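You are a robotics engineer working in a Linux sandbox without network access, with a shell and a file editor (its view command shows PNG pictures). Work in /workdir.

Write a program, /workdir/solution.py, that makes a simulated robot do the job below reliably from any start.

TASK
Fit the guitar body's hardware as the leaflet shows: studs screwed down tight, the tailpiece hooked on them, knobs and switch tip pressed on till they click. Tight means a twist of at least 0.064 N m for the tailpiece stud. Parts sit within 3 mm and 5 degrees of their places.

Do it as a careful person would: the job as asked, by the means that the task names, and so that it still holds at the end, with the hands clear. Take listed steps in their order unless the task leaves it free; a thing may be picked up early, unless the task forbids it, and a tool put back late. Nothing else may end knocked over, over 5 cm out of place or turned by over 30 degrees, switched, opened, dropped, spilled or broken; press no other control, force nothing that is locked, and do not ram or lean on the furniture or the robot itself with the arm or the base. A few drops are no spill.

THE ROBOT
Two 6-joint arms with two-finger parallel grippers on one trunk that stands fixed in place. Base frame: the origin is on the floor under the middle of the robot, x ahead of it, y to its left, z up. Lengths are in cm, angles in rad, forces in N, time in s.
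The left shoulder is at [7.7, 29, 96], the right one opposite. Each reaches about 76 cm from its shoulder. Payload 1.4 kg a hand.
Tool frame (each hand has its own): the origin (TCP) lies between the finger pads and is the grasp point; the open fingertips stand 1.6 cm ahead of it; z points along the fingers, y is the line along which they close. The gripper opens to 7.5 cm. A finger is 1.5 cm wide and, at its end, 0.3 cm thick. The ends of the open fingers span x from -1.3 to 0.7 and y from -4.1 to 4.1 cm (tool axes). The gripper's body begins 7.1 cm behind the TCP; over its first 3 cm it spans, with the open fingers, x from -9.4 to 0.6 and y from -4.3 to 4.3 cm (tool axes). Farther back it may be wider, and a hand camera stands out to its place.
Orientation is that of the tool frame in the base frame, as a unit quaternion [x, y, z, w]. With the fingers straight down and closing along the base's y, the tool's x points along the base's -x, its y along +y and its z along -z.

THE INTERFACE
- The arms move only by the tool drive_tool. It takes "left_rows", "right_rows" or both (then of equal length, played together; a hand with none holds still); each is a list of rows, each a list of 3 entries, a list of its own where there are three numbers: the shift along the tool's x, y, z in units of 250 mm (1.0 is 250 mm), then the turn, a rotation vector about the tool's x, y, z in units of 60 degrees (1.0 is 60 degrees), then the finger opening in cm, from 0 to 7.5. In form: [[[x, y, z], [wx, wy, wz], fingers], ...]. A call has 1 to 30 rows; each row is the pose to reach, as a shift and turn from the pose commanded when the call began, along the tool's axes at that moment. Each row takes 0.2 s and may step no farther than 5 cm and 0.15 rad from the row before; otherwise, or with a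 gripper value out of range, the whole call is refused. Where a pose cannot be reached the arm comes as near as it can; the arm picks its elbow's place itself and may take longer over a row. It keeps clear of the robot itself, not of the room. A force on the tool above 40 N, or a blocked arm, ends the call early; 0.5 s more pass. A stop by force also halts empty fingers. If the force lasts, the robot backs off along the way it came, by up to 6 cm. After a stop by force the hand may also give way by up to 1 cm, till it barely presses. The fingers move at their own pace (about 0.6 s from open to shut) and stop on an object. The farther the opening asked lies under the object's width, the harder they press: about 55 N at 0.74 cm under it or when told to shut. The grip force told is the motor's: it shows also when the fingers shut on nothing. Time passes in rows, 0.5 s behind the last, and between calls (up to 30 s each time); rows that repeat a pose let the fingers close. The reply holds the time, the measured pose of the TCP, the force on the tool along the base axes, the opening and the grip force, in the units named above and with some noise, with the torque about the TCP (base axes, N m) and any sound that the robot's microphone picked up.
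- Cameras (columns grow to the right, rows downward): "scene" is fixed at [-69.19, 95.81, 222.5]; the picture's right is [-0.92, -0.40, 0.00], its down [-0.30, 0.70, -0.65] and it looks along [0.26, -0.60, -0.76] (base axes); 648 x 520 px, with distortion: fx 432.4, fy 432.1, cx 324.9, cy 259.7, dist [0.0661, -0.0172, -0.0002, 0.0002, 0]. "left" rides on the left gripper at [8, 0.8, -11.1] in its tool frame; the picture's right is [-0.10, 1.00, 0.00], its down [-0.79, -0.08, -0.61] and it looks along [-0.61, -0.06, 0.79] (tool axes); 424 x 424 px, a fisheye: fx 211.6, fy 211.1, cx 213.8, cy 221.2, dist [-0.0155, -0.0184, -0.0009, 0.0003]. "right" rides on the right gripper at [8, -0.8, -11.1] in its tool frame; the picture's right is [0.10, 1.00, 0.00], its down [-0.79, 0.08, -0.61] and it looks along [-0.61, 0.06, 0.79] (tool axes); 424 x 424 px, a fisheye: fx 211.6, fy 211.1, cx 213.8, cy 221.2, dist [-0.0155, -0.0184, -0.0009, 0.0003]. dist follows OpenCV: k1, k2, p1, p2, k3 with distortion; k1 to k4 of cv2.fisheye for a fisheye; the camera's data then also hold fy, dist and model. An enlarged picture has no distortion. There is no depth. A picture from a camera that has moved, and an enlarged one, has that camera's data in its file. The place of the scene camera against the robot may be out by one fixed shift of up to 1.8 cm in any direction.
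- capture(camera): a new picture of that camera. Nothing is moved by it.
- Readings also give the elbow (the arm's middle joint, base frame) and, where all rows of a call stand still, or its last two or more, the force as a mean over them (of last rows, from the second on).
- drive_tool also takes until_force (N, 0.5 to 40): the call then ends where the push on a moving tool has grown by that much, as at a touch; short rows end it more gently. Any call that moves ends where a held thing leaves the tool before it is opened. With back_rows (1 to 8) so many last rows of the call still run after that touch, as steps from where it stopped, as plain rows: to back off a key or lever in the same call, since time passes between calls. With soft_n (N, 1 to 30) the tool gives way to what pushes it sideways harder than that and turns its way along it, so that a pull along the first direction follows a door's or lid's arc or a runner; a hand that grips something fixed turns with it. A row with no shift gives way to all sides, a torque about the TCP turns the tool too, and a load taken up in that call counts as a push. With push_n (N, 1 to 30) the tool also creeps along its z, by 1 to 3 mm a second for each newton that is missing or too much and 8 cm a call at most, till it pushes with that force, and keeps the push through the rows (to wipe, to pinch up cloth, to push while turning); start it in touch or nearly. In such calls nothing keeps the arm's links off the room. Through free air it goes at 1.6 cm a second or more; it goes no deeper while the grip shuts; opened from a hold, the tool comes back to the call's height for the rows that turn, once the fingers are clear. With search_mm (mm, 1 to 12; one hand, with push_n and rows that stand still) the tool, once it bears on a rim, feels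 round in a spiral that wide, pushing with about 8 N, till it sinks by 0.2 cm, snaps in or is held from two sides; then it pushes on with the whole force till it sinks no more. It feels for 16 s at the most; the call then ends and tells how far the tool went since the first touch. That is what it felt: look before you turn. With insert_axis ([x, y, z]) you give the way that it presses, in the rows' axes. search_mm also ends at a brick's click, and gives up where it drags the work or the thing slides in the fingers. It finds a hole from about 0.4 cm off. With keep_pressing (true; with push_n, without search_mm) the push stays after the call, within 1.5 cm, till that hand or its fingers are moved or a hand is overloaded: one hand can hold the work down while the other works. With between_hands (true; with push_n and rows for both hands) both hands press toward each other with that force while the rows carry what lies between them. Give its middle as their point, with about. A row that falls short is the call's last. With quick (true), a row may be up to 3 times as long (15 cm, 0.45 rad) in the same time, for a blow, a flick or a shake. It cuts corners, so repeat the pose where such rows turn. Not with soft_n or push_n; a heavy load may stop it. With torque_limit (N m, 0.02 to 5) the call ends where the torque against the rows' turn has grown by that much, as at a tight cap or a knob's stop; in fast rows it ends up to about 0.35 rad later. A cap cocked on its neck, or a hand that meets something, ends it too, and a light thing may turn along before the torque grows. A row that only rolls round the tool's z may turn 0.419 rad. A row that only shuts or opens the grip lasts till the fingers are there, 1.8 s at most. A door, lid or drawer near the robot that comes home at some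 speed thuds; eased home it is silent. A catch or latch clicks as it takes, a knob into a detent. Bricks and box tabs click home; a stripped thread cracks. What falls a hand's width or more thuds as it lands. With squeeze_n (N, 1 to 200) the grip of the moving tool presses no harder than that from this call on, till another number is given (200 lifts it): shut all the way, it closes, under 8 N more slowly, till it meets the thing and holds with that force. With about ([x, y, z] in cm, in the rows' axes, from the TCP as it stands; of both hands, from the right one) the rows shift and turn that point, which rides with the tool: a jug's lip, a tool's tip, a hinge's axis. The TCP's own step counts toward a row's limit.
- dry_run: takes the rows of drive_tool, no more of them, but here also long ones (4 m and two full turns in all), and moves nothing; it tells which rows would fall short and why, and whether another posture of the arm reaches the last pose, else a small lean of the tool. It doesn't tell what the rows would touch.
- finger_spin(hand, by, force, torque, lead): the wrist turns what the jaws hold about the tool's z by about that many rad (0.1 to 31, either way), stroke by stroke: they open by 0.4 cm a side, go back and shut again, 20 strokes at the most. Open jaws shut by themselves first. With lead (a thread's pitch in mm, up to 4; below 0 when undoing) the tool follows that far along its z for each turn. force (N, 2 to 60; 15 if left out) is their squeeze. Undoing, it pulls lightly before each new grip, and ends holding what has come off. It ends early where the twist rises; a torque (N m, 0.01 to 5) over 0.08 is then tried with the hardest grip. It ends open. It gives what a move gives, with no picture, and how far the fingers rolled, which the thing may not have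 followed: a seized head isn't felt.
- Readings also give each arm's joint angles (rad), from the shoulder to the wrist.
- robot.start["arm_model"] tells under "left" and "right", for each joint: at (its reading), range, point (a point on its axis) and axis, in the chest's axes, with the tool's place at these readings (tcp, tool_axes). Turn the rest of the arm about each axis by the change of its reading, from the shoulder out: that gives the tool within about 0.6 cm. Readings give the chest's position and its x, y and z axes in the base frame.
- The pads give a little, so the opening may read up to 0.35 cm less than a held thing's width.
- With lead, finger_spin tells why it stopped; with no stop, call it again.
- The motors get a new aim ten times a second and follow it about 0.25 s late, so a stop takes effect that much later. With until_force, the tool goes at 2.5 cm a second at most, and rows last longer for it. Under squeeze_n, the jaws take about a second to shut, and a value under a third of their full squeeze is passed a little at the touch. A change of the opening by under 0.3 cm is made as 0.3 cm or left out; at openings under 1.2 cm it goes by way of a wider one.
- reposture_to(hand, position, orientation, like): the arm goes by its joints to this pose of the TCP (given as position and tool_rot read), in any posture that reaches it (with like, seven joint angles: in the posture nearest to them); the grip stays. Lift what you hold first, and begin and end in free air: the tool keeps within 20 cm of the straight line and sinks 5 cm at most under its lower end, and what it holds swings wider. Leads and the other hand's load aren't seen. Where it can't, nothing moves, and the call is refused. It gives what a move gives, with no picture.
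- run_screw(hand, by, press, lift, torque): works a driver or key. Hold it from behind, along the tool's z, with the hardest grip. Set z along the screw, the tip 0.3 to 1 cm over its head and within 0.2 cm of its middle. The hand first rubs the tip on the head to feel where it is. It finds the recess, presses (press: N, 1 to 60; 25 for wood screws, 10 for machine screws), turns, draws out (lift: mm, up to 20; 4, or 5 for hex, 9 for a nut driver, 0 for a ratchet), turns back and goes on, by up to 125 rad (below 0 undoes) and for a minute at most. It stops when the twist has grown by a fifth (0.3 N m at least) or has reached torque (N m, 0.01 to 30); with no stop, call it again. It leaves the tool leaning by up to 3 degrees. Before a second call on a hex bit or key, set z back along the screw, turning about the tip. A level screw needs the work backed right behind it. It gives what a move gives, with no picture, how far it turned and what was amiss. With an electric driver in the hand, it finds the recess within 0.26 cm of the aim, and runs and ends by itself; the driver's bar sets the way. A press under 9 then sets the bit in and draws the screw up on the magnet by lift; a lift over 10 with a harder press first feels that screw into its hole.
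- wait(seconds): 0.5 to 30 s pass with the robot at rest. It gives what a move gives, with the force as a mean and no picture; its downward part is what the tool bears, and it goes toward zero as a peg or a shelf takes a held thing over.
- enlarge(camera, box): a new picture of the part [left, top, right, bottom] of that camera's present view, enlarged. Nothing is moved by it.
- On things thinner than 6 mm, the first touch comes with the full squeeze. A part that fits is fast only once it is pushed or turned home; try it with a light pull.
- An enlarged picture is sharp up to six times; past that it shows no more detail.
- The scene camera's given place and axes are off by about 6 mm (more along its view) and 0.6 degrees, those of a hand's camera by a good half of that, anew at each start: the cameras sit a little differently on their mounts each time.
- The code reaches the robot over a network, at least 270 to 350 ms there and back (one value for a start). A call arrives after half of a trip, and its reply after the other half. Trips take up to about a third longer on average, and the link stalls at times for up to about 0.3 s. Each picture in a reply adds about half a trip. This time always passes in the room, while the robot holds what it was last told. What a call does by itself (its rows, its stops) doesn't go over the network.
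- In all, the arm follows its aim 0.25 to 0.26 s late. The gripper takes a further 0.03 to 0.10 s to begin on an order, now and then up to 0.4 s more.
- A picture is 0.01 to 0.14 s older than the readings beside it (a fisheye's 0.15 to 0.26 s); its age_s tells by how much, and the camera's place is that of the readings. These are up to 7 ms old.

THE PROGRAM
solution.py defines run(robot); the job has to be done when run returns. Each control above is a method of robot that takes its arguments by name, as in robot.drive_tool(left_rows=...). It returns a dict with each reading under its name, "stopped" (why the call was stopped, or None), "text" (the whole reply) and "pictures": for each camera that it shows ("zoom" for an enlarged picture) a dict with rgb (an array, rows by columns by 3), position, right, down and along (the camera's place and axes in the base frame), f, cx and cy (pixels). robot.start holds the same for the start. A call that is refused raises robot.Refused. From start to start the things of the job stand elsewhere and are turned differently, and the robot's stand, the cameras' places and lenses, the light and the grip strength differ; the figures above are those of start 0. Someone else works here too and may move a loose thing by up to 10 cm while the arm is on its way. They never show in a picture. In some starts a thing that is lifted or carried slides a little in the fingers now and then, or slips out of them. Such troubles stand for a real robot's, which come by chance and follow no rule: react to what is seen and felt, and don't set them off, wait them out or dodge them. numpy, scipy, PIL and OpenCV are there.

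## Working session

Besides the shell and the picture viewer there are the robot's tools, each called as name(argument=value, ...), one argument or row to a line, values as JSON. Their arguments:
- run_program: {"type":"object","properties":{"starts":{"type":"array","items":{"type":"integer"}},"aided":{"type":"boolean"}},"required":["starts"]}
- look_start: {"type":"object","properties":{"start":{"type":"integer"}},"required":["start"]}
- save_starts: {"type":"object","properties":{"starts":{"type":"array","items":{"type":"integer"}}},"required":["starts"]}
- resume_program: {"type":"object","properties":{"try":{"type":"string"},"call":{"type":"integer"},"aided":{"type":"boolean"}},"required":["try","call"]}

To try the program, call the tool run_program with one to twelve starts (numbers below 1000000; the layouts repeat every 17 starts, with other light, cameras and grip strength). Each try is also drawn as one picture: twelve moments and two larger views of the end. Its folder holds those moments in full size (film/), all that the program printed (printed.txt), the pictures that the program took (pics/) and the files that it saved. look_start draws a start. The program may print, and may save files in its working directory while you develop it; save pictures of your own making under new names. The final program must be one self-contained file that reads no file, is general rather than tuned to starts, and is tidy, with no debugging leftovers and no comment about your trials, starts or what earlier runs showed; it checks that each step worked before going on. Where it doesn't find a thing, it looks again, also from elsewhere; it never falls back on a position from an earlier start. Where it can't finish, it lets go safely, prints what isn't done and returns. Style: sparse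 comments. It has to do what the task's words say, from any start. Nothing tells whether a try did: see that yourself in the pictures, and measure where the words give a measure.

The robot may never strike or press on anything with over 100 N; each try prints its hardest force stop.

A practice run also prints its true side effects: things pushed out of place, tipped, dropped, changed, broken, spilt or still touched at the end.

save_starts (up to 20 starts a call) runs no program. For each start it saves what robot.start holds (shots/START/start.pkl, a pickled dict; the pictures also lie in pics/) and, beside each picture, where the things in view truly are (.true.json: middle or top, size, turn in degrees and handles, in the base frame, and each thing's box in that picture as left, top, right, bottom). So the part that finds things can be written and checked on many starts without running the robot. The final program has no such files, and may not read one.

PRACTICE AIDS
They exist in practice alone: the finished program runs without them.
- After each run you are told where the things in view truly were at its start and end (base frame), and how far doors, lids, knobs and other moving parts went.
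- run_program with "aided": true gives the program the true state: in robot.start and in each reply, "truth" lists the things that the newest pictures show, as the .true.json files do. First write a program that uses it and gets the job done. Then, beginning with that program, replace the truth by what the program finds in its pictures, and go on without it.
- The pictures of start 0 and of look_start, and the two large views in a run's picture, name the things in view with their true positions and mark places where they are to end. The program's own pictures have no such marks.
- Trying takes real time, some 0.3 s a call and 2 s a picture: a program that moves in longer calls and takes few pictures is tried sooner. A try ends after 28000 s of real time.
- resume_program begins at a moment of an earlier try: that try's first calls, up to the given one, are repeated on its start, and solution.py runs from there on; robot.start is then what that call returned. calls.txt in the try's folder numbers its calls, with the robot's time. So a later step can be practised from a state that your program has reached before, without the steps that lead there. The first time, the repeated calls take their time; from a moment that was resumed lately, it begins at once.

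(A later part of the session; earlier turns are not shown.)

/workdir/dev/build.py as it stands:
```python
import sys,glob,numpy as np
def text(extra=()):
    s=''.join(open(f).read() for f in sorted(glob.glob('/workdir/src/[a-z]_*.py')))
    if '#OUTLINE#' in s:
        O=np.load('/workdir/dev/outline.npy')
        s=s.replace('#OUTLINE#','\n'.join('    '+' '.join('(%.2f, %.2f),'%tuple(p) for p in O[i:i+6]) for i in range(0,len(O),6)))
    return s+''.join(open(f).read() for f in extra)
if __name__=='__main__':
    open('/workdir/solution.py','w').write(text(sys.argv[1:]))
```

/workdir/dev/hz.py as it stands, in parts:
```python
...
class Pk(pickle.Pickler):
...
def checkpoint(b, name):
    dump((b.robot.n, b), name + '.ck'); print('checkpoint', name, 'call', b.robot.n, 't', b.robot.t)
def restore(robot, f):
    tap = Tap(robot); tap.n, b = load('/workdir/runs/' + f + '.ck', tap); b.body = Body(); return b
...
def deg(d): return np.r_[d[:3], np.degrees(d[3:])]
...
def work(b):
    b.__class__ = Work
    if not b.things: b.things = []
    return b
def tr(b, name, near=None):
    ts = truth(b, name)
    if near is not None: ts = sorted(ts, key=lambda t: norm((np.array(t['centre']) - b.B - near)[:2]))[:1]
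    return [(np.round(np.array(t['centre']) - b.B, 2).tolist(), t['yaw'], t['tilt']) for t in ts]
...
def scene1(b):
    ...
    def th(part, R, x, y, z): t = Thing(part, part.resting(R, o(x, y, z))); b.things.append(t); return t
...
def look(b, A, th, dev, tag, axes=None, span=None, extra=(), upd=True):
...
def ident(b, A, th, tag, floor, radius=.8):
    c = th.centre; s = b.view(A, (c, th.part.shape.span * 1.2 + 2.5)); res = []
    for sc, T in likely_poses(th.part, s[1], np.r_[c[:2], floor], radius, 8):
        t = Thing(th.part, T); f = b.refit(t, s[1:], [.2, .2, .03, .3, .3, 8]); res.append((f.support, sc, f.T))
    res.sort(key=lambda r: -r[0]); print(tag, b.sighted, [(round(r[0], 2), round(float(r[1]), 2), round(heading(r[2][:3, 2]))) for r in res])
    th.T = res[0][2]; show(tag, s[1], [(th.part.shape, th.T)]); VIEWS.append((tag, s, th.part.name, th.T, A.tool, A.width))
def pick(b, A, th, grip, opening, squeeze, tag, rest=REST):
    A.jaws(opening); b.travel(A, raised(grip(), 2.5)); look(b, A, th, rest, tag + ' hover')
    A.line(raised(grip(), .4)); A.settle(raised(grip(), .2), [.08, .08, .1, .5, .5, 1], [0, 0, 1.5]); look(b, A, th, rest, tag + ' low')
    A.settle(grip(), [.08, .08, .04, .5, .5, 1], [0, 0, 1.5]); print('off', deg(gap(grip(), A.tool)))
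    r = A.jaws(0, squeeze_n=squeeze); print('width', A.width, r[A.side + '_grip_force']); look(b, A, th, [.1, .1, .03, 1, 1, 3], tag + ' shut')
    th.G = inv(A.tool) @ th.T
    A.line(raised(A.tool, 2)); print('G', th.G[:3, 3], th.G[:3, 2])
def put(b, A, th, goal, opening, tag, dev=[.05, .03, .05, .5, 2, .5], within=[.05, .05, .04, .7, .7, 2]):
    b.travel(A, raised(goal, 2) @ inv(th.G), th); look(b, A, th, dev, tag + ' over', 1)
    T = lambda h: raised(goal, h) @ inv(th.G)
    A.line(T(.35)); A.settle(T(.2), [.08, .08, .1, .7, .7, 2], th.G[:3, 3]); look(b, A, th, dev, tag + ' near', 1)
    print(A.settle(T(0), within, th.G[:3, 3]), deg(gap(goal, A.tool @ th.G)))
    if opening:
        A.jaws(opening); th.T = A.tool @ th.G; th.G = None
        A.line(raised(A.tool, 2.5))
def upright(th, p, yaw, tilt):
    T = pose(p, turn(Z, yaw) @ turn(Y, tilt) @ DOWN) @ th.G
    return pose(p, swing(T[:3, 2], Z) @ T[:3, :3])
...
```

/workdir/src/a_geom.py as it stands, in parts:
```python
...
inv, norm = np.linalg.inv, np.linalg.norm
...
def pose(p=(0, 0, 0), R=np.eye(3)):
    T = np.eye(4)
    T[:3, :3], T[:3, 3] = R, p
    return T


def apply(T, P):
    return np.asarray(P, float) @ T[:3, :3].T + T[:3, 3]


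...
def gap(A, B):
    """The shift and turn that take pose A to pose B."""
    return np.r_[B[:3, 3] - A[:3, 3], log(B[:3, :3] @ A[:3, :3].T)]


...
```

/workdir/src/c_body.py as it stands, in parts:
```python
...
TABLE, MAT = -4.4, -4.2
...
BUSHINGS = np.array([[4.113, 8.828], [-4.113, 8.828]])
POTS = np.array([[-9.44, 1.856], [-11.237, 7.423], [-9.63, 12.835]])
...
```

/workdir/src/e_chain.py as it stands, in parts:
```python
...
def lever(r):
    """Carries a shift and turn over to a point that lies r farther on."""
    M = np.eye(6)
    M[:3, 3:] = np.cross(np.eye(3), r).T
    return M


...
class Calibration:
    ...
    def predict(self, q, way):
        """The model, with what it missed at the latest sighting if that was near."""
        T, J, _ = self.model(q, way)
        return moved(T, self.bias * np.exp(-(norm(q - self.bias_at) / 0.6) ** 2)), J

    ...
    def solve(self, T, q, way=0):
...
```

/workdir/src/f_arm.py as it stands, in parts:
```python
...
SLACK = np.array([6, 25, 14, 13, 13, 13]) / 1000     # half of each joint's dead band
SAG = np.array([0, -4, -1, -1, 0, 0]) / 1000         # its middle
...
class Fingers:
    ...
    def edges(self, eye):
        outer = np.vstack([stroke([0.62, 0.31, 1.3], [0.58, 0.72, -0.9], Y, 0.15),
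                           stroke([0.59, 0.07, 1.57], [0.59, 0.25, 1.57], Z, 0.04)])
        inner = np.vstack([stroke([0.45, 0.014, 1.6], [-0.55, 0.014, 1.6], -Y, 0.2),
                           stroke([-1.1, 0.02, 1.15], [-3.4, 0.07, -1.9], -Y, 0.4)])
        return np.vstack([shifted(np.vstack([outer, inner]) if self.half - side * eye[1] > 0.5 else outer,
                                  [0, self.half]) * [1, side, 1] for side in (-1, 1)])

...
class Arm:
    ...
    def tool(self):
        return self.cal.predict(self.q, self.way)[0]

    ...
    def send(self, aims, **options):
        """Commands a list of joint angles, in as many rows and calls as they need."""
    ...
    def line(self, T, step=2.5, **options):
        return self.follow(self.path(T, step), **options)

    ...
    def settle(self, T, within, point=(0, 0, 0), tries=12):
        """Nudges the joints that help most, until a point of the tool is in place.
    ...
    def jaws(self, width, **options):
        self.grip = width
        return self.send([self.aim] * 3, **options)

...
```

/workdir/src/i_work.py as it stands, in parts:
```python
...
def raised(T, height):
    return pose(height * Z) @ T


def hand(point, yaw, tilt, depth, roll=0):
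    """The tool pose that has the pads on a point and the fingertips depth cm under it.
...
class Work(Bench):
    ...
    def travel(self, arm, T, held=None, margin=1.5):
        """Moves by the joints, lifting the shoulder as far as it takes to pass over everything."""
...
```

```bash
cd /workdir && cat dev/e19.py dev/e18.py; tail -30 runs/026_start1/printed.txt
```

```text
@guarded
def run(robot):
    b=work(restore(robot,'025_start1/start')); L,R=b.left,b.right; A=L; th=b.tp
    goal=pose([0,8.91,0]); dev=[.05,.03,.05,.3,1,.3]; E=A.edges.copy()
    for y in (10.5,10.0,9.6):
        print(A.settle(pose([0,y,.02])@inv(th.G),[.04,.15,.04,1,.4,.5],th.G[:3,3],6),y,deg(gap(goal,A.tool@th.G)),A.force,b.robot.n)
        look(b,A,th,dev,'y',1,extra=[(np.r_[BUSHINGS[1],.6],3)])
    for y in (9,8.5,8):
        A.line(pose([0,y,.02])@inv(th.G),free=False); print(y,deg(gap(goal,A.tool@th.G)),A.force)
    look(b,A,th,dev,'in',1,extra=[(np.r_[BUSHINGS[1],.6],3)]); A.edges=E
    A.follow([A.q],free=False); A.aim0=A.aim; A.send([A.q+SAG]*2)
    A.jaws(3); th.T=A.tool@th.G; th.G=None; A.line(raised(A.tool,2.5)); look(b,A,th,[.1,.1,.1,1,1,1],'free'); print(tr(b,'tailpiece',th.centre))
    for yaw,tilt,k in ((-90,-48,1),(-60,-45,0)):
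        P=np.r_[BUSHINGS[k],.6]; b.travel(A,hand(P+[0,0,2]-1.5*level(yaw),yaw,tilt,0)); look(b,A,th,[.1,.1,.1,1,1,1],'side',extra=[(P,3)],upd=False)
    checkpoint(b,'tp')
    th=b.br
    def grip(): return hand(apply(th.T,[0,0,.5]),heading(th.T[:3,0]),-10,.45)
    pick(b,A,th,grip,3.2,30,'br')
    goal=pose([0,POSTS[0,1],1.8])
    put(b,A,th,goal,0,'br',dev=dev,within=[.03,.03,.05,.7,.5,.3])
    checkpoint(b,'brabove')
    for z in (1.55,1.3):
        print(A.settle(pose([0,POSTS[0,1],z])@inv(th.G),[.04,.04,.08,1,.7,.4],th.G[:3,3],8),z,deg(gap(pose([0,POSTS[0,1],0]),A.tool@th.G)),A.force,b.robot.n)
    for z in (.9,.6):
        A.line(pose([0,POSTS[0,1],z])@inv(th.G),free=False); print(z,deg(gap(pose([0,POSTS[0,1],0]),A.tool@th.G)),A.force)
    A.send([A.q+SAG]*2); A.jaws(2.6); th.T=A.tool@th.G; th.G=None; A.line(raised(A.tool,2.5)); look(b,A,th,[.1,.1,.2,1,1,1],'free'); print(tr(b,'bridge',th.centre))
    checkpoint(b,'br')
import re
@guarded
def run(robot):
    b=work(Bench(robot)); out=[]
    for A,s in ((b.left,1),(b.right,-1)):
        T0=A.chain.tool(A.q)
        for y in (5,30,44) if s>0 else (-20,):
          for yaw,tilt in ((0,-45),(0,-20),(0,0),(0,25),(80,0),(-80,0),(180,0)):
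            for z in (75.5,80,85,92):
                Rm=turn(Z,yaw+(-40 if y==5 else 0))@turn(Y,tilt)@DOWN
                xs=np.linspace(36,9,28); Ts=[pose([x,y,z],Rm) for x in xs]
                room=A.chain.room(A.chain.postures(np.array(Ts)))
                if room[0]<0: continue
                rows=[[list(D[:3,3]/25),list(log(D[:3,:3])*3/np.pi),7.5] for D in [inv(T0)@T for T in Ts]]
                try: r=robot.dry_run(**{A.side+'_rows':rows})
                except robot.Refused as e: print(e); continue
                out.append((A.side,y,yaw,tilt,z,Ts,room,r['text']))
    dump(out,'dry.pkl'); print(out[0][-1]); print(out[5][-1])
False 10.0 [ 0.061  1.096  0.06  -0.259 -0.112  0.049] [-5.5  4.2  1.2] 523
y sight True 0.61 [ 0.012  0.041  0.01   0.019  0.042 -0.084] | fit 0.56 [-0.012 -0.002 -0.001 -0.073  0.379 -0.076] | at [0.034 9.961 0.049] z [0.004 0.006 1.   ] h 0.0
False 9.6 [ 0.002  0.926  0.049  0.228 -0.243  0.085] [-0.6  3.1  2.4] 532
y sight True 0.62 [-0.014 -0.08   0.025 -0.134  0.022 -0.051] | fit 0.56 [-0.028  0.     0.024 -0.229  0.456 -0.007] | at [-0.017  9.918  0.048] z [ 0.004 -0.002  1.   ] h 0.1
9 [-0.03   0.965  0.063  1.964  0.154  0.043] [-3.6  4.6  1.5]
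8.5 [-0.036  0.857  0.08   2.169  0.466  0.865] [-4.9  7.6  3.3]
8 [-0.045  0.793  0.063  2.952  0.473  0.935] [-4.   8.   2.7]
in sight True 0.6 [-0.008 -0.116 -0.032 -0.108  0.005 -0.057] | fit 0.51 [-0.008 -0.006  0.002 -0.078 -0.234  0.068] | at [-0.042  9.814  0.096] z [ 0.005 -0.052  0.999] h 1.1
free sight True 0.55 [ 0.074  0.22   0.033  0.309 -0.175  0.198] | fit 0.59 [-0.047 -0.144 -0.081 -2.562 -0.786  0.799] | at [-0.034  9.839  0.105] z [-0.01  -0.014  1.   ] h 1.9
[([-0.1, 9.75, 0.7], -88.0, 1)]
side sight True 0.46 [ 0.061  0.071  0.035 -0.083  0.146 -0.256] | fit 0.63 [-0.014  0.035  0.003  0.639  0.977 -0.24 ] | at [-0.06   9.881  0.108] z [ 0.007 -0.025  1.   ] h 1.6
side sight True 0.47 [-0.056 -0.075  0.034  0.183  0.064 -0.287] | fit 0.58 [-0.02   0.006 -0.014  0.046  0.588  1.007] | at [-0.061  9.845  0.091] z [ 0.    -0.015  1.   ] h 2.9
checkpoint tp call 555 t 1161.8
br hover sight True 0.98 [ 0.012  0.08  -0.029  0.063 -0.154 -0.106] | fit 0.56 [ 0.054 -0.09   0.007 -0.367 -0.392 -0.074] | at [ 7.089 31.469 -2.072] z [-0.006  0.019  1.   ] h -0.1
br low sight True 0.95 [ 0.009 -0.001  0.041 -0.076 -0.111 -0.027] | fit 0.53 [-0.046 -0.027  0.048 -0.006  0.095 -0.229] | at [ 7.042 31.442 -2.024] z [-0.004  0.02   1.   ] h -0.4
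off [ 0.007  0.021  0.005 -0.159 -0.286  0.064]
width 1.31 29.7
br shut sight True 0.96 [-0.035  0.006 -0.009  0.042  0.    -0.027] | fit 0.57 [-0.07   0.032  0.039  2.45   0.464  0.163] | at [ 6.967 31.499 -1.985] z [ 0.004 -0.023  1.   ] h -0.2
G [0.404 0.023 1.757] [-0.185 -0.027 -0.982]
br over sight True 0.5 [ 0.133  0.152 -0.004 -0.056  0.069  0.265] | fit 0.62 [-0.     0.006  0.012  0.081  0.213  0.012] | at [-0.406  4.019  3.58 ] z [ 0.008 -0.012  1.   ] h -0.5
br near sight True 0.55 [-0.144 -0.112  0.054  0.116  0.082 -0.244] | fit 0.59 [-0.007 -0.003  0.003 -0.028 -0.2   -0.015] | at [0.187 4.294 1.93 ] z [-0.001  0.001  1.   ] h 1.0
False [-0.028 -0.032 -0.093 -0.322  0.503 -0.42 ]
checkpoint brabove call 591 t 1218.1
False 1.55 [-0.006  0.048  1.542 -0.214  0.575  0.132] [-1.3 -0.3  1.6] 599
False 1.3 [-0.04  -0.037  1.3   -0.199  0.696 -0.128] [ 4.2 -3.1 -1.9] 607
0.9 [-0.043  0.01   0.905 -0.185  0.473  0.135] [ 1.3 -1.2  2.2]
0.6 [-0.042  0.01   0.803  0.086  0.061 -0.03 ] [ 1.  -0.7  4.2]
free sight True 0.51 [ 0.052  0.036  0.017 -0.025  0.076  0.087] | fit 0.6 [ 0.032 -0.008 -0.099  0.98  -0.26   0.084] | at [0.012 4.228 0.782] z [-0.004 -0.017  1.   ] h 0.1
[([0.0, 4.15, 1.3], -90.0, 0)]
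checkpoint br call 614 t 1252.7
```

View /workdir/runs/026_start1/show0.png

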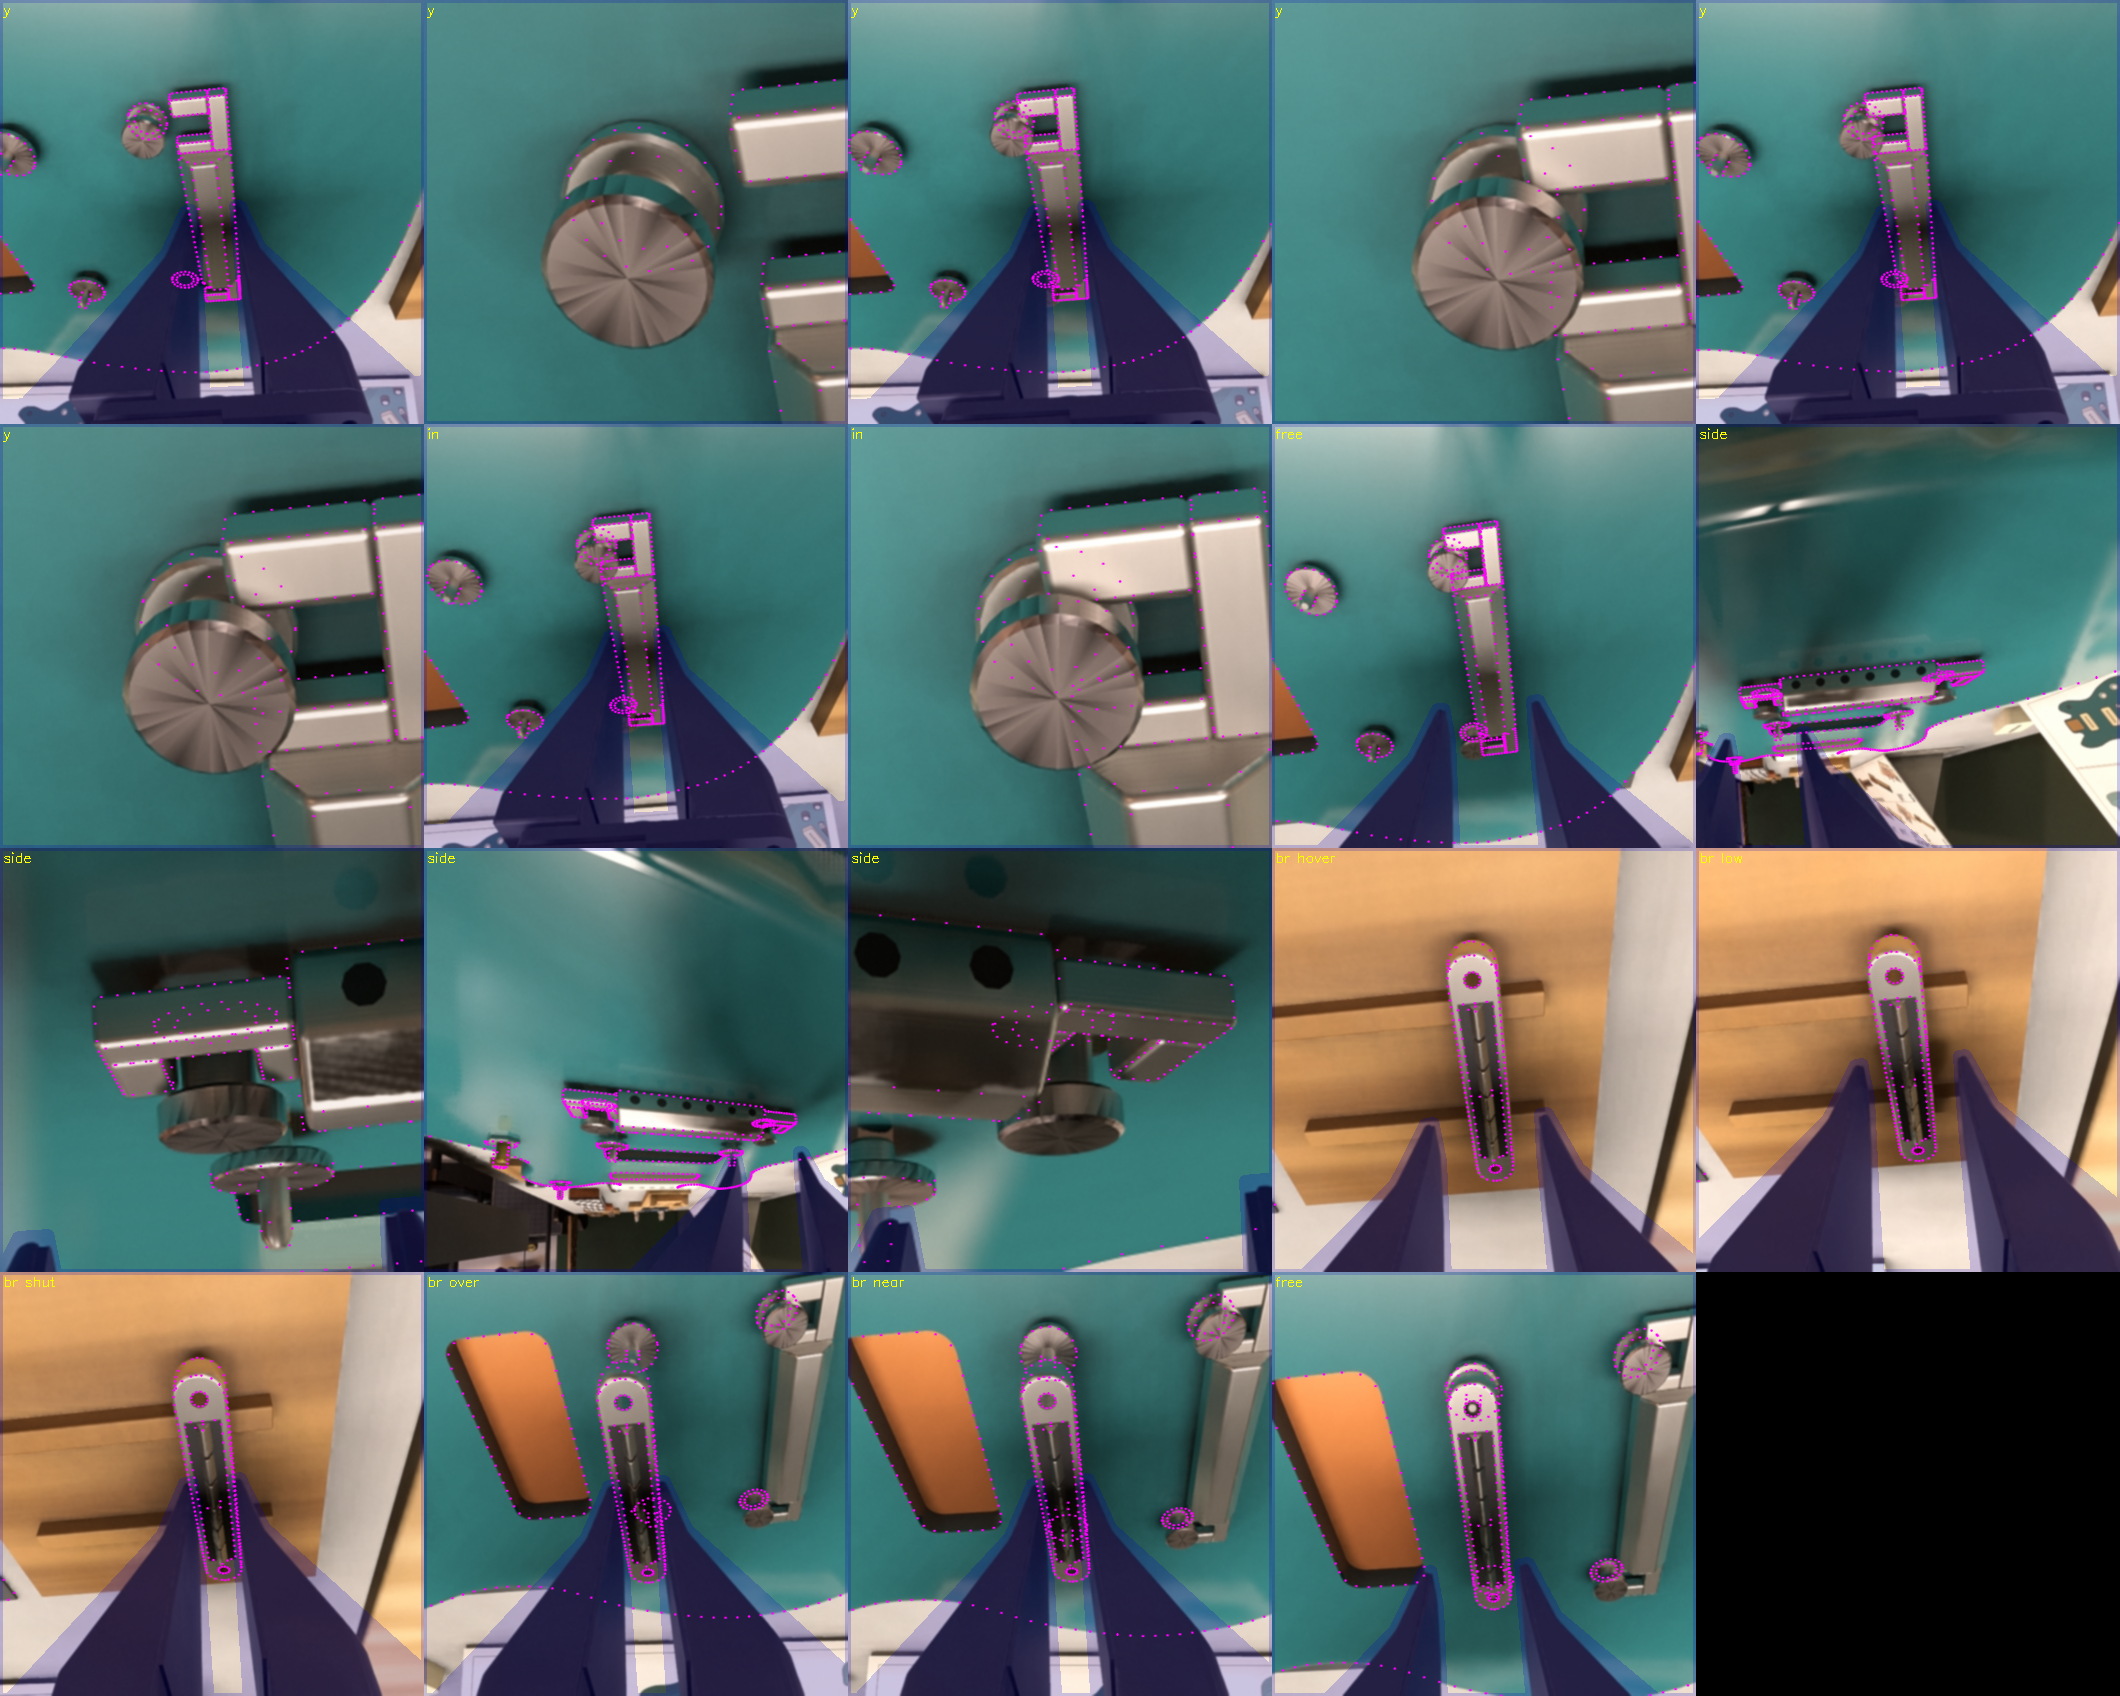

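View /workdir/start0/pics/000_scene.png

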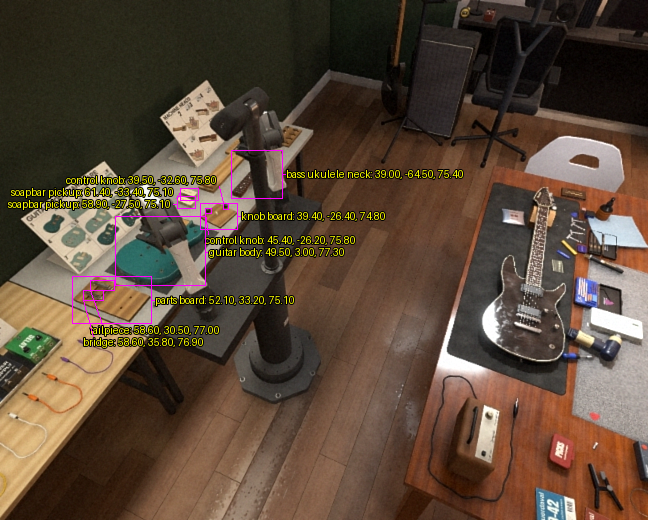

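```bash
cd /workdir && cat > dev/e20.py <<'EOF'
KP=np.array([120,120,120,10,10,10.])
def push(A,T,F,point,n=4):
    q=A.cal.solve(T,A.q,A.way); here,J=A.cal.predict(q,A.way)
    tq=(lever(here[:3,:3]@point)@J)[:3].T@np.asarray(F,float)/100
    aim=q+SAG+tq/KP+np.clip(tq/KP*3,-SLACK,SLACK)
    return A.send(list(np.linspace(A.aim,aim,n)[1:])+[aim]*2)
@guarded
def run(robot):
    b=work(restore(robot,'025_start1/start')); L,R=b.left,b.right; A=L; th=b.tp
    goal=pose([0,8.91,0]); dev=[.05,.03,.05,.3,1,.3]; E=A.edges.copy()
    for y in (10.5,10.0):
        print(A.settle(pose([0,y,.04])@inv(th.G),[.04,.15,.04,1,.4,.5],th.G[:3,3],6),y,deg(gap(goal,A.tool@th.G)),A.force,b.robot.n)
    look(b,A,th,dev,'y',1,extra=[(np.r_[BUSHINGS[1],.6],3)])
    for f in (2,4,6,9,12,16,20):
        y=max(8.9,(A.tool@th.G)[1,3]-.1)
        r=push(A,pose([0,y,.04])@inv(th.G),[0,-f,0],th.G[:3,3]); print(f,deg(gap(goal,A.tool@th.G)),A.force,r['left_torque'],(A.aim-A.q)*1000)
        if f in (6,12,20): look(b,A,th,dev,'f%d'%f,1,extra=[(np.r_[BUSHINGS[1],.6],3)],upd=False)
    A.send(list(np.linspace(A.aim,A.q+SAG,4))+[A.q+SAG]*2); A.edges=E
    A.jaws(3); th.T=A.tool@th.G; th.G=None; A.line(raised(A.tool,2.5)); look(b,A,th,[.1,.1,.1,1,1,1],'free'); print(tr(b,'tailpiece',th.centre))
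    checkpoint(b,'tp')
EOF
python3 dev/build.py dev/hz.py dev/e20.py
```

```text
(no output)
```

resume_program(
  try="025_start1",
  call=508,
  aided=true,
)

```text
start 1: the program ran to its end; ended at 1147 s after 36 calls; force stops 0; side effects: none; picture: runs/027_start1/film.png
truly, at the start (base frame, cm): soapbar pickup middle [63.1, -24.6, 75.1], turned 21.0 degrees; soapbar pickup middle [50.7, -27.2, 75.1], turned 137.0 degrees; tailpiece middle [41.5, 24.1, 77.0], turned -90.0 degrees; bridge middle [41.5, 29.5, 76.9], turned -90.0 degrees; tailpiece stud middle [26.8, 34.4, 74.6], turned -17.0 degrees; tailpiece stud middle [54.8, 18.3, 74.6], turned 78.0 degrees; control knob middle [20.1, -29.7, 75.8], turned -39.0 degrees; control knob middle [30.0, -36.2, 75.4], turned 64.0 degrees; control knob middle [41.1, -28.6, 74.8], turned -173.0 degrees; switch tip middle [40.4, -22.8, 74.4], turned 96.0 degrees; knob board middle [23.4, -29.4, 74.8], turned -89.0 degrees; guitar body middle [34.5, -2.0, 77.3], turned -90.0 degrees; parts board middle [35.0, 27.0, 75.1], turned -90.0 degrees; leaflet middle [69.3, 4.1, 87.3], turned -94.0 degrees
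truly, at the end (base frame, cm): soapbar pickup middle [63.1, -24.6, 75.1], turned 21.0 degrees; soapbar pickup middle [34.8, -16.7, 78.3], turned 90.0 degrees; tailpiece middle [34.9, 1.4, 79.1], turned -90.0 degrees; bridge middle [41.5, 29.5, 76.9], turned -90.0 degrees; tailpiece stud middle [30.8, 1.3, 78.6], turned 144.0 degrees; tailpiece stud middle [39.0, 1.2, 78.6], turned 96.0 degrees; control knob middle [20.0, -30.8, 75.8], turned -43.0 degrees; control knob middle [30.7, -37.1, 75.2], turned 41.0 degrees; control knob middle [41.1, -28.6, 74.8], turned -173.0 degrees; guitar body middle [34.8, -7.5, 77.3], turned -90.0 degrees; knob board middle [23.3, -30.8, 74.8], turned -92.0 degrees; parts board middle [35.0, 27.0, 75.1], turned -90.0 degrees; leaflet middle [69.3, 4.1, 87.3], turned -94.0 degrees; bass ukulele neck middle [24.0, -69.5, 75.4], turned -90.0 degrees
False 10.5 [ 0.06   1.591  0.043 -0.66  -0.027  0.103] [-0.9  0.9  1.7] 514
False 10.0 [ 0.029  1.103  0.021 -0.944 -0.479 -0.003] [-2.3  2.8  1.4] 520
y sight True 0.61 [ 0.005 -0.08  -0.004 -0.104  0.024 -0.044] | fit 0.58 [-0.002  0.009  0.007 -0.074 -0.06   0.145] | at [ 0.024 10.105  0.032] z [-0.01   0.016  1.   ] h 0.2
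2 [ 0.151  0.707  0.224 -1.645 -0.841 -0.052] [-3.6  4.5 -2.6] [0.12, -0.11, -0.07] [ 11.825   5.285 -35.395 -14.865 -28.372  22.25 ]
4 [ 0.061 -0.13   0.261 -2.315 -0.786  0.261] [-3.9  6.3 -5.5] [-0.01, -0.03, -0.09] [ 12.521  -0.717 -42.414 -42.006 -49.261  20.822]
6 [ 0.101 -0.291  0.285 -2.108 -0.619  0.191] [-4.8 11.2 -3.1] [-0.08, -0.09, -0.18] [ 26.736  -3.457 -53.736 -77.213 -77.693  41.143]
f6 sight False 0.33 [-0.02  -0.073  0.258 -0.606  0.171 -0.096] | fit 0.51 [-0.043  0.024  0.055  0.054 -0.187 -0.149] | at [0.061 8.643 0.339] z [-0.014  0.036  0.999] h 0.1
9 [ 0.138 -0.373  0.335 -2.185 -0.711  0.125] [-2.2 11.2 -4.9] [0.01, -0.05, -0.13] [  32.424  -14.241  -57.993 -126.497 -121.181   54.905]
12 [ 0.18  -0.47   0.333 -2.372 -0.809  0.197] [-4.2 12.3 -5.4] [0.24, -0.14, -0.07] [  38.657  -17.489  -64.062 -172.366 -163.491   66.58 ]
f12 sight False 0.2 [ 0.072  0.001 -0.243  0.157  0.01   0.06 ] | fit 0.49 [-0.037  0.021  0.043  0.085 -0.248 -0.206] | at [0.146 8.461 0.376] z [-0.018  0.04   0.999] h 0.0
16 [  0.341  -4.431   0.415 -10.433  -1.464  -0.291] [-5.6 10.3 -9.3] [0.15, -0.12, -0.09] [  19.356  -31.02   -71.065 -131.156 -125.317   44.911]
20 [  0.645  -5.954   0.71  -13.702  -2.208  -0.788] [ -6.4   9.8 -11. ] [0.39, -0.16, -0.09] [  20.267  -35.68   -77.564 -149.43  -149.831   53.311]
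f20 sight False 0.11 [-0.123 -0.113  0.036  0.484 -0.111 -0.424] | fit 0.36 [-0.032 -0.027  0.005  0.263  0.7   -0.431] | at [0.604 2.931 0.714] z [-0.023  0.233  0.972] h -1.0
free sight False 0.09 [ 0.021 -0.051  0.157 -0.227  0.022 -0.235] | fit 0.26 [-0.074  0.192  0.016  1.521 -0.401  0.869] | at [0.525 3.308 0.44 ] z [-0.042  0.206  0.978] h 0.3
[([0.4, 3.35, 0.7], -90.0, 0)]
checkpoint tp call 544 t 1145.8
```

View /workdir/runs/027_start1/show0.png

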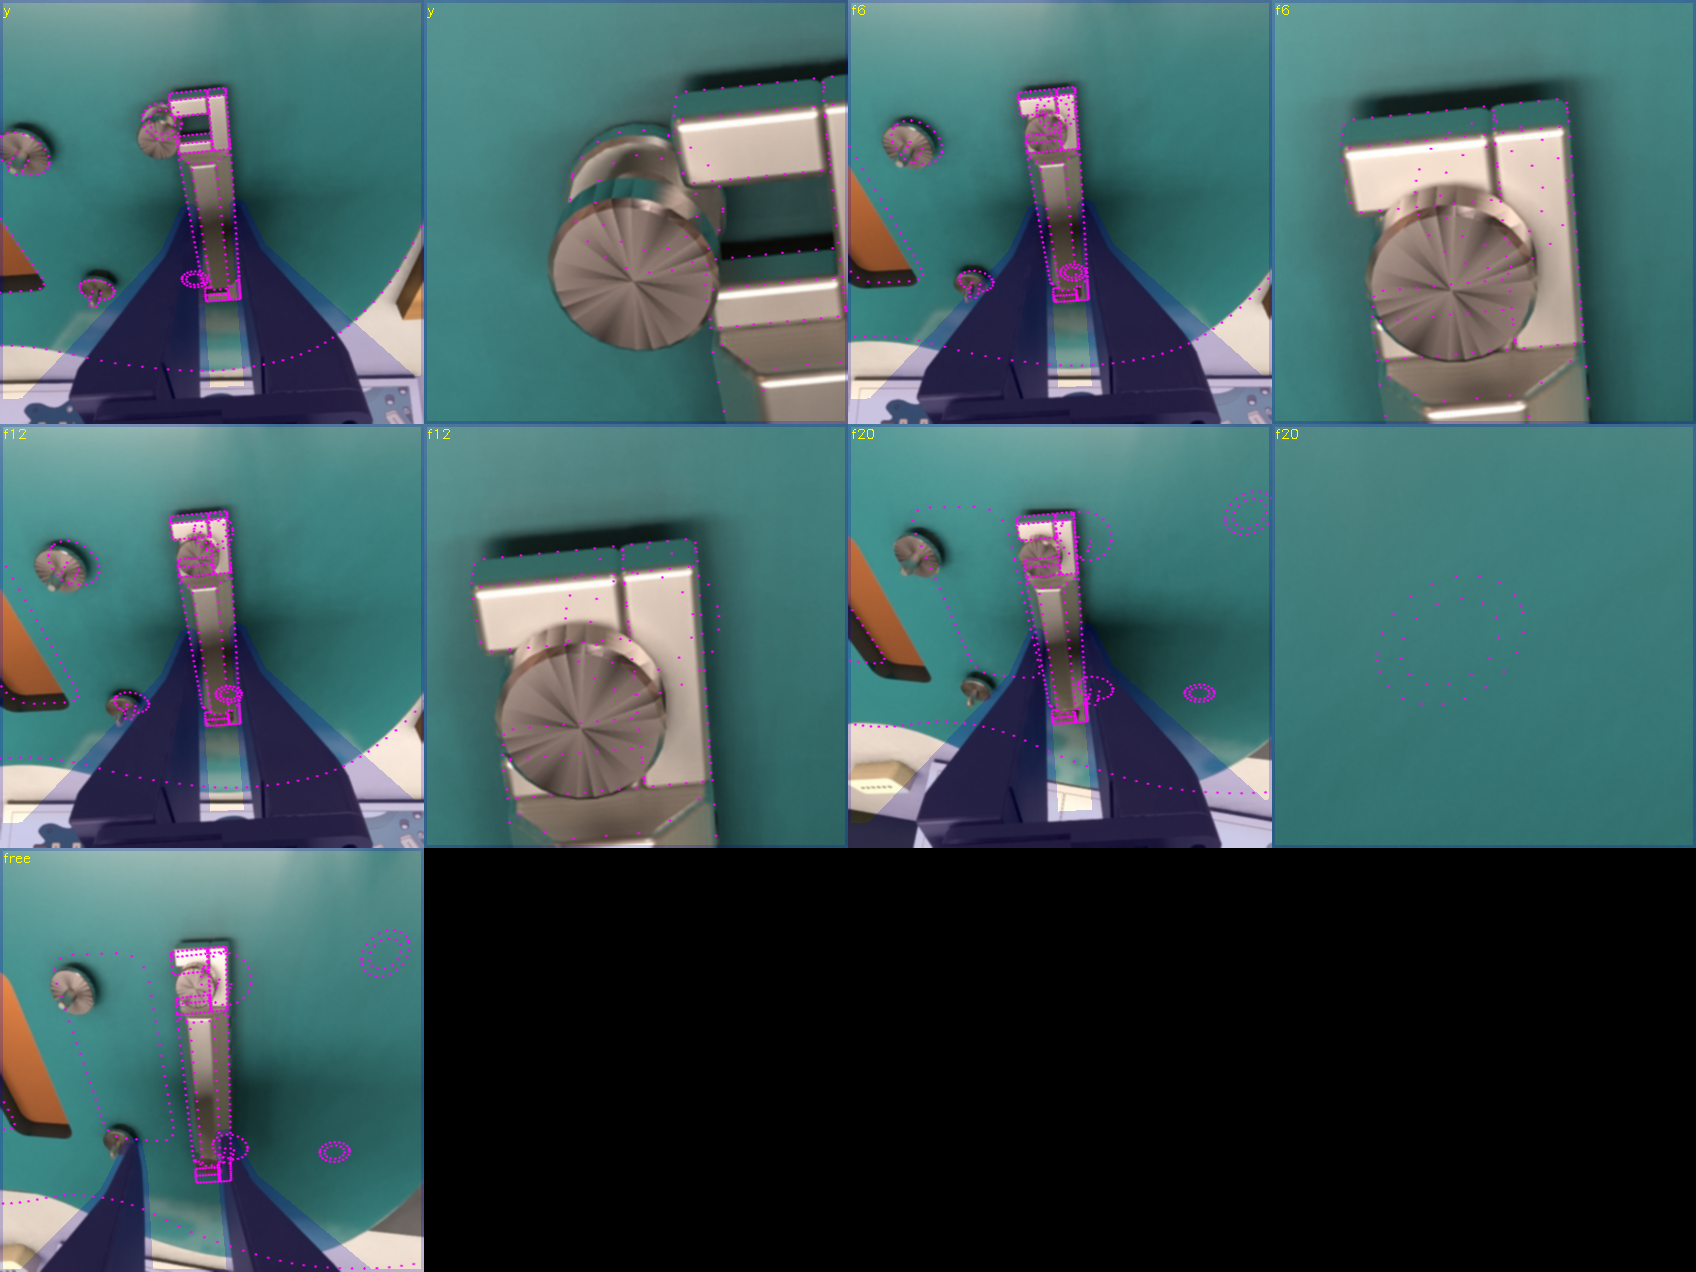

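```bash
cd /workdir && tail -22 runs/025_start1/printed.txt | cut -c1-250; echo; tail -22 runs/024_start1/printed.txt | cut -c1-250; cat start0/pics/000_left.true.json 2>/dev/null | head -50; ls start0/pics shots | head -30
```

```text
in sight True 0.65 [-0.02  -0.239  0.022 -0.329 -0.026 -0.126] | fit 0.6 [ 0.001  0.005 -0.003  0.017 -0.111  0.139] | at [ 0.078 10.293  0.143] z [ 0.007 -0.054  0.999] h 1.5
free sight True 0.55 [ 0.048  0.132  0.007  0.108 -0.066  0.198] | fit 0.29 [-0.08   0.063 -0.092 -0.493 -0.426  1.357] | at [0.006 9.425 0.06 ] z [-0.013 -0.006  1.   ] h 1.2
[([0.0, 9.85, 0.7], -89.0, 0)]
checkpoint tp call 521 t 1119.3
br hover sight True 0.97 [-0.052 -0.048 -0.001  0.016 -0.07  -0.196] | fit 0.57 [ 0.069 -0.111 -0.001 -0.621 -0.388 -0.177] | at [ 7.104 31.446 -2.079] z [-0.006  0.024  1.   ] h -0.2
br low sight True 0.95 [ 0.035  0.071  0.008 -0.046 -0.15  -0.006] | fit 0.55 [-0.027  0.002  0.056  0.002  0.032 -0.159] | at [ 7.076 31.448 -2.023] z [-0.005  0.024  1.   ] h -0.4
off [ 0.008  0.021 -0.038  0.081 -0.2   -0.01 ]
width 1.31 29.6
br shut sight True 0.96 [ 0.039  0.047  0.025 -0.046 -0.15  -0.013] | fit 0.58 [-0.042 -0.02   0.048  2.861  0.412 -0.104] | at [ 7.03  31.457 -1.975] z [ 0.002 -0.026  1.   ] h -0.5
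G [0.26  0.028 1.718] [-0.179 -0.026 -0.984]
br over sight True 0.54 [ 0.121  0.141  0.027 -0.029  0.167  0.2  ] | fit 0.62 [ 0.005 -0.     0.004  0.244  0.086  0.004] | at [-0.459  4.016  3.659] z [ 0.006 -0.008  1.   ] h -0.6
br near sight True 0.55 [-0.134 -0.106  0.043  0.053 -0.003 -0.181] | fit 0.61 [-0.009  0.002  0.011 -0.152 -0.126 -0.004] | at [0.136 4.318 1.982] z [-0.003  0.002  1.   ] h 0.1
False [ 0.047  0.014 -0.009 -0.255  0.428  0.093]
checkpoint brabove call 567 t 1189.3
1.6 [ 0.22  -0.026  1.763 -0.03  -0.229  0.095] [ 1.9 -0.1  1.4]
1.4 [ 0.215 -0.099  1.715 -0.189 -0.297  0.095] [ 2.7 -0.4  2.2]
1.1 [ 0.223 -0.112  1.658 -0.214 -0.33   0.028] [-1.9  1.7  4.6]
0.8 [ 0.195 -0.122  1.626 -0.171 -0.316  0.035] [0.5 0.8 6.2]
0.6 [ 0.181 -0.108  1.615 -0.167 -0.311  0.04 ] [0.5 0.  8.1]
free sight True 0.49 [-0.026 -0.044 -0.04   0.009  0.113 -0.139] | fit 0.16 [-0.152 -0.222  0.187 -0.255 -0.83  -0.188] | at [0.248 3.657 1.53 ] z [-0.027  0.016  0.999] h -0.2
[([0.2, 1.95, 0.6], 89.0, 150)]
checkpoint br call 576 t 1202.1

left hand would fall short: row 10, 11, 12, 13, 14, 15, 16, 17, 18, 19, 20, 21, 22, 23, 24, 25, 26, 27, 28 (row 10: the arm would meet the robot's body; short by 0.7 cm and 0.0 rad; no clear posture reaches the last pose from here)
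left hand would fall short: row 15, 16, 17, 18, 19, 20, 21, 22, 23, 24, 25, 26, 27, 28 (row 15: the arm would meet the robot's body; short by 0.5 cm and 0.0 rad; no clear posture reaches the last pose from here)
shots:
0
1
10
11
12
13
14
15
16
2
3
4
5
6
7
8
9

start0/pics:
000_left.json
000_left.png
000_right.json
000_right.png
000_scene.json
000_scene.png
```

```bash
cd /workdir && cat >> dev/hz.py <<'EOF'
KP=np.array([120,120,120,10,10,10.])
def push(A,T,F,point,n=4):
    q=A.cal.solve(T,A.q,A.way); here,J=A.cal.predict(q,A.way)
    tq=(lever(here[:3,:3]@point)@J)[:3].T@np.asarray(F,float)/100
    aim=q+SAG+tq/KP+np.clip(tq/KP*3,-SLACK,SLACK)
    return A.send(list(np.linspace(A.aim,aim,n)[1:])+[aim]*2)
def relax(A): A.send(list(np.linspace(A.aim,A.q+SAG,4))[1:]+[A.q+SAG]*2)
EOF
cat > dev/e21.py <<'EOF'
@guarded
def run(robot):
    b=work(restore(robot,'015_start1/boot')); L,R=b.left,b.right; scene1(b); A=R; th=b.kn[0]
    dev=[.05,.03,.05,.5,2,.5]
    def grip(): return hand(apply(th.T,[0,0,1.57]),20,-10,1.0)
    pick(b,A,th,grip,4.5,45,'kn')
    goal=upright(th,np.r_[POTS[0],1.8],50,-10)
    put(b,A,th,goal,0,'kn',dev=dev,within=[.03,.03,.05,.7,.7,3])
    checkpoint(b,'knabove'); E=A.edges.copy()
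    at=lambda z: pose([0,0,z-1.8])@goal
    for z in (1.55,1.3,1.0,.7):
        print(A.settle(at(z)@inv(th.G),[.04,.04,.08,1,1,3],th.G[:3,3],5),z,deg(gap(at(0),A.tool@th.G)),A.force,b.robot.n)
    A.edges=E
    look(b,A,th,dev,'on',1,upd=False)
    for f in (3,6,9,12,16,20,25,30):
        z=(A.tool@th.G)[2,3]
        r=push(A,at(max(z,.3))@inv(th.G),[0,0,-f],th.G[:3,3]); print(f,deg(gap(at(0),A.tool@th.G)),A.force,(A.aim-A.q)*1000)
        if 'click' in r['text']: break
    print(r['text']); print({k:v for k,v in r.items() if k not in ('pictures','text','truth')})
    relax(A); print(deg(gap(at(0),A.tool@th.G)))
    look(b,A,th,dev,'in',1,upd=False)
    A.jaws(4); th.T=A.tool@th.G; th.G=None; A.line(raised(A.tool,2.5)); look(b,A,th,[.1,.1,.2,1,1,1],'free'); print(tr(b,'knob',th.centre))
    checkpoint(b,'kn')
    th=b.tip; b.travel(A,hand(th.centre+[0,0,3],22,-10,0)); ident(b,A,th,'tip',TABLE)
    checkpoint(b,'tip')
EOF
python3 dev/build.py dev/hz.py dev/e21.py
```

```text
(no output)
```

resume_program(
  try="015_start1",
  call=30,
  aided=true,
)

```text
start 1: the program ran to its end; ended at 101 s after 28 calls; force stops 0; side effects: wb knob2 is still touched; picture: runs/028_start1/film.png
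truly, at the start (base frame, cm): soapbar pickup middle [63.1, -24.6, 75.1], turned 21.0 degrees; soapbar pickup middle [50.7, -27.2, 75.1], turned 137.0 degrees; tailpiece middle [41.5, 24.1, 77.0], turned -90.0 degrees; bridge middle [41.5, 29.5, 76.9], turned -90.0 degrees; tailpiece stud middle [26.8, 34.4, 74.6], turned -17.0 degrees; tailpiece stud middle [54.8, 18.3, 74.6], turned 78.0 degrees; control knob middle [20.1, -29.7, 75.8], turned -39.0 degrees; control knob middle [30.0, -36.2, 75.4], turned 64.0 degrees; control knob middle [41.1, -28.6, 74.8], turned -173.0 degrees; switch tip middle [40.4, -22.8, 74.4], turned 96.0 degrees; knob board middle [23.4, -29.4, 74.8], turned -89.0 degrees; guitar body middle [34.5, -2.0, 77.3], turned -90.0 degrees; parts board middle [35.0, 27.0, 75.1], turned -90.0 degrees; leaflet middle [69.3, 4.1, 87.3], turned -94.0 degrees
truly, at the end (base frame, cm): soapbar pickup middle [63.1, -24.6, 75.1], turned 21.0 degrees; soapbar pickup middle [50.7, -27.2, 75.1], turned 137.0 degrees; tailpiece middle [41.5, 24.1, 77.0], turned -90.0 degrees; bridge middle [41.5, 29.5, 76.9], turned -90.0 degrees; tailpiece stud middle [26.8, 34.4, 74.6], turned -17.0 degrees; control knob middle [20.1, -29.7, 75.8], turned -39.0 degrees; control knob middle [30.0, -36.2, 75.4], turned 64.0 degrees; control knob middle [38.8, -14.6, 81.0], turned -160.0 degrees; switch tip middle [40.4, -22.8, 74.4], turned 96.0 degrees; guitar body middle [34.5, -2.0, 77.3], turned -90.0 degrees; knob board middle [23.4, -29.4, 74.8], turned -89.0 degrees; parts board middle [35.0, 27.0, 75.1], turned -90.0 degrees; leaflet middle [69.3, 4.1, 87.3], turned -94.0 degrees
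kn hover sight True 0.76 [ 0.146 -0.135  0.304 -0.285  0.017  0.129] | fit 0.6 [0.047 0.172 0.049 0.015 0.106 0.88 ] | at [  6.645 -26.478  -4.351] z [ 0.002 -0.     1.   ] h 0.9
kn low sight True 0.69 [ 0.01  -0.034  0.025 -0.027  0.115  0.16 ] | fit 0.68 [-0.015  0.022  0.035  0.112  0.301 -0.047] | at [  6.626 -26.454  -4.317] z [ 0.007 -0.002  1.   ] h 0.8
off [ 0.002 -0.013  0.002  0.086 -0.245 -0.05 ]
width 2.28 44.2
kn shut sight True 0.69 [-0.003 -0.032  0.042 -0.096  0.03   0.182] | fit 0.64 [-0.039  0.003  0.029 -0.005  0.548  0.067] | at [  6.58  -26.451  -4.287] z [ 0.017 -0.002  1.   ] h 0.9
G [0.442 0.003 2.285] [-0.193 -0.007 -0.981]
   #58 right hand out of reach, approached as far as the arm can: row 8 (row 8: the arm would meet the other arm; short by 3.0 cm and 0.052 rad)
Traceback (most recent call last):
  File "solution.py", line 1076, in run
    try: f(robot)
         ~^^^^^^^
  File "solution.py", line 1190, in run
    put(b,A,th,goal,0,'kn',dev=dev,within=[.03,.03,.05,.7,.7,3])
    ~~~^^^^^^^^^^^^^^^^^^^^^^^^^^^^^^^^^^^^^^^^^^^^^^^^^^^^^^^^^
  File "solution.py", line 1151, in put
    b.travel(A, raised(goal, 2) @ inv(th.G), th); look(b, A, th, dev, tag + ' over', 1)
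    ~~~~~~~~^^^^^^^^^^^^^^^^^^^^^^^^^^^^^^^^^^^^
  File "solution.py", line 1009, in travel
    arm.follow(np.vstack([(path + np.outer(lift, up))[int(lift[0] == 0):], q]))
    ~~~~~~~~~~^^^^^^^^^^^^^^^^^^^^^^^^^^^^^^^^^^^^^^^^^^^^^^^^^^^^^^^^^^^^^^^^^
  File "solution.py", line 667, in follow
    raise Trouble('the %s arm was held up (%s)' % (self.side, reply['stopped']))
<run_path>.Trouble: the right arm was held up (None)
```

```bash
cd /workdir && sed -i 's/    dev=\[.05,.03,.05,.5,2,.5\]$/    dev=[.05,.03,.05,.5,2,.5]; L.swing(L.cal.base @ pose([28, 40, 96], DOWN))/' dev/e21.py && python3 dev/build.py dev/hz.py dev/e21.py
```

```text
(no output)
```

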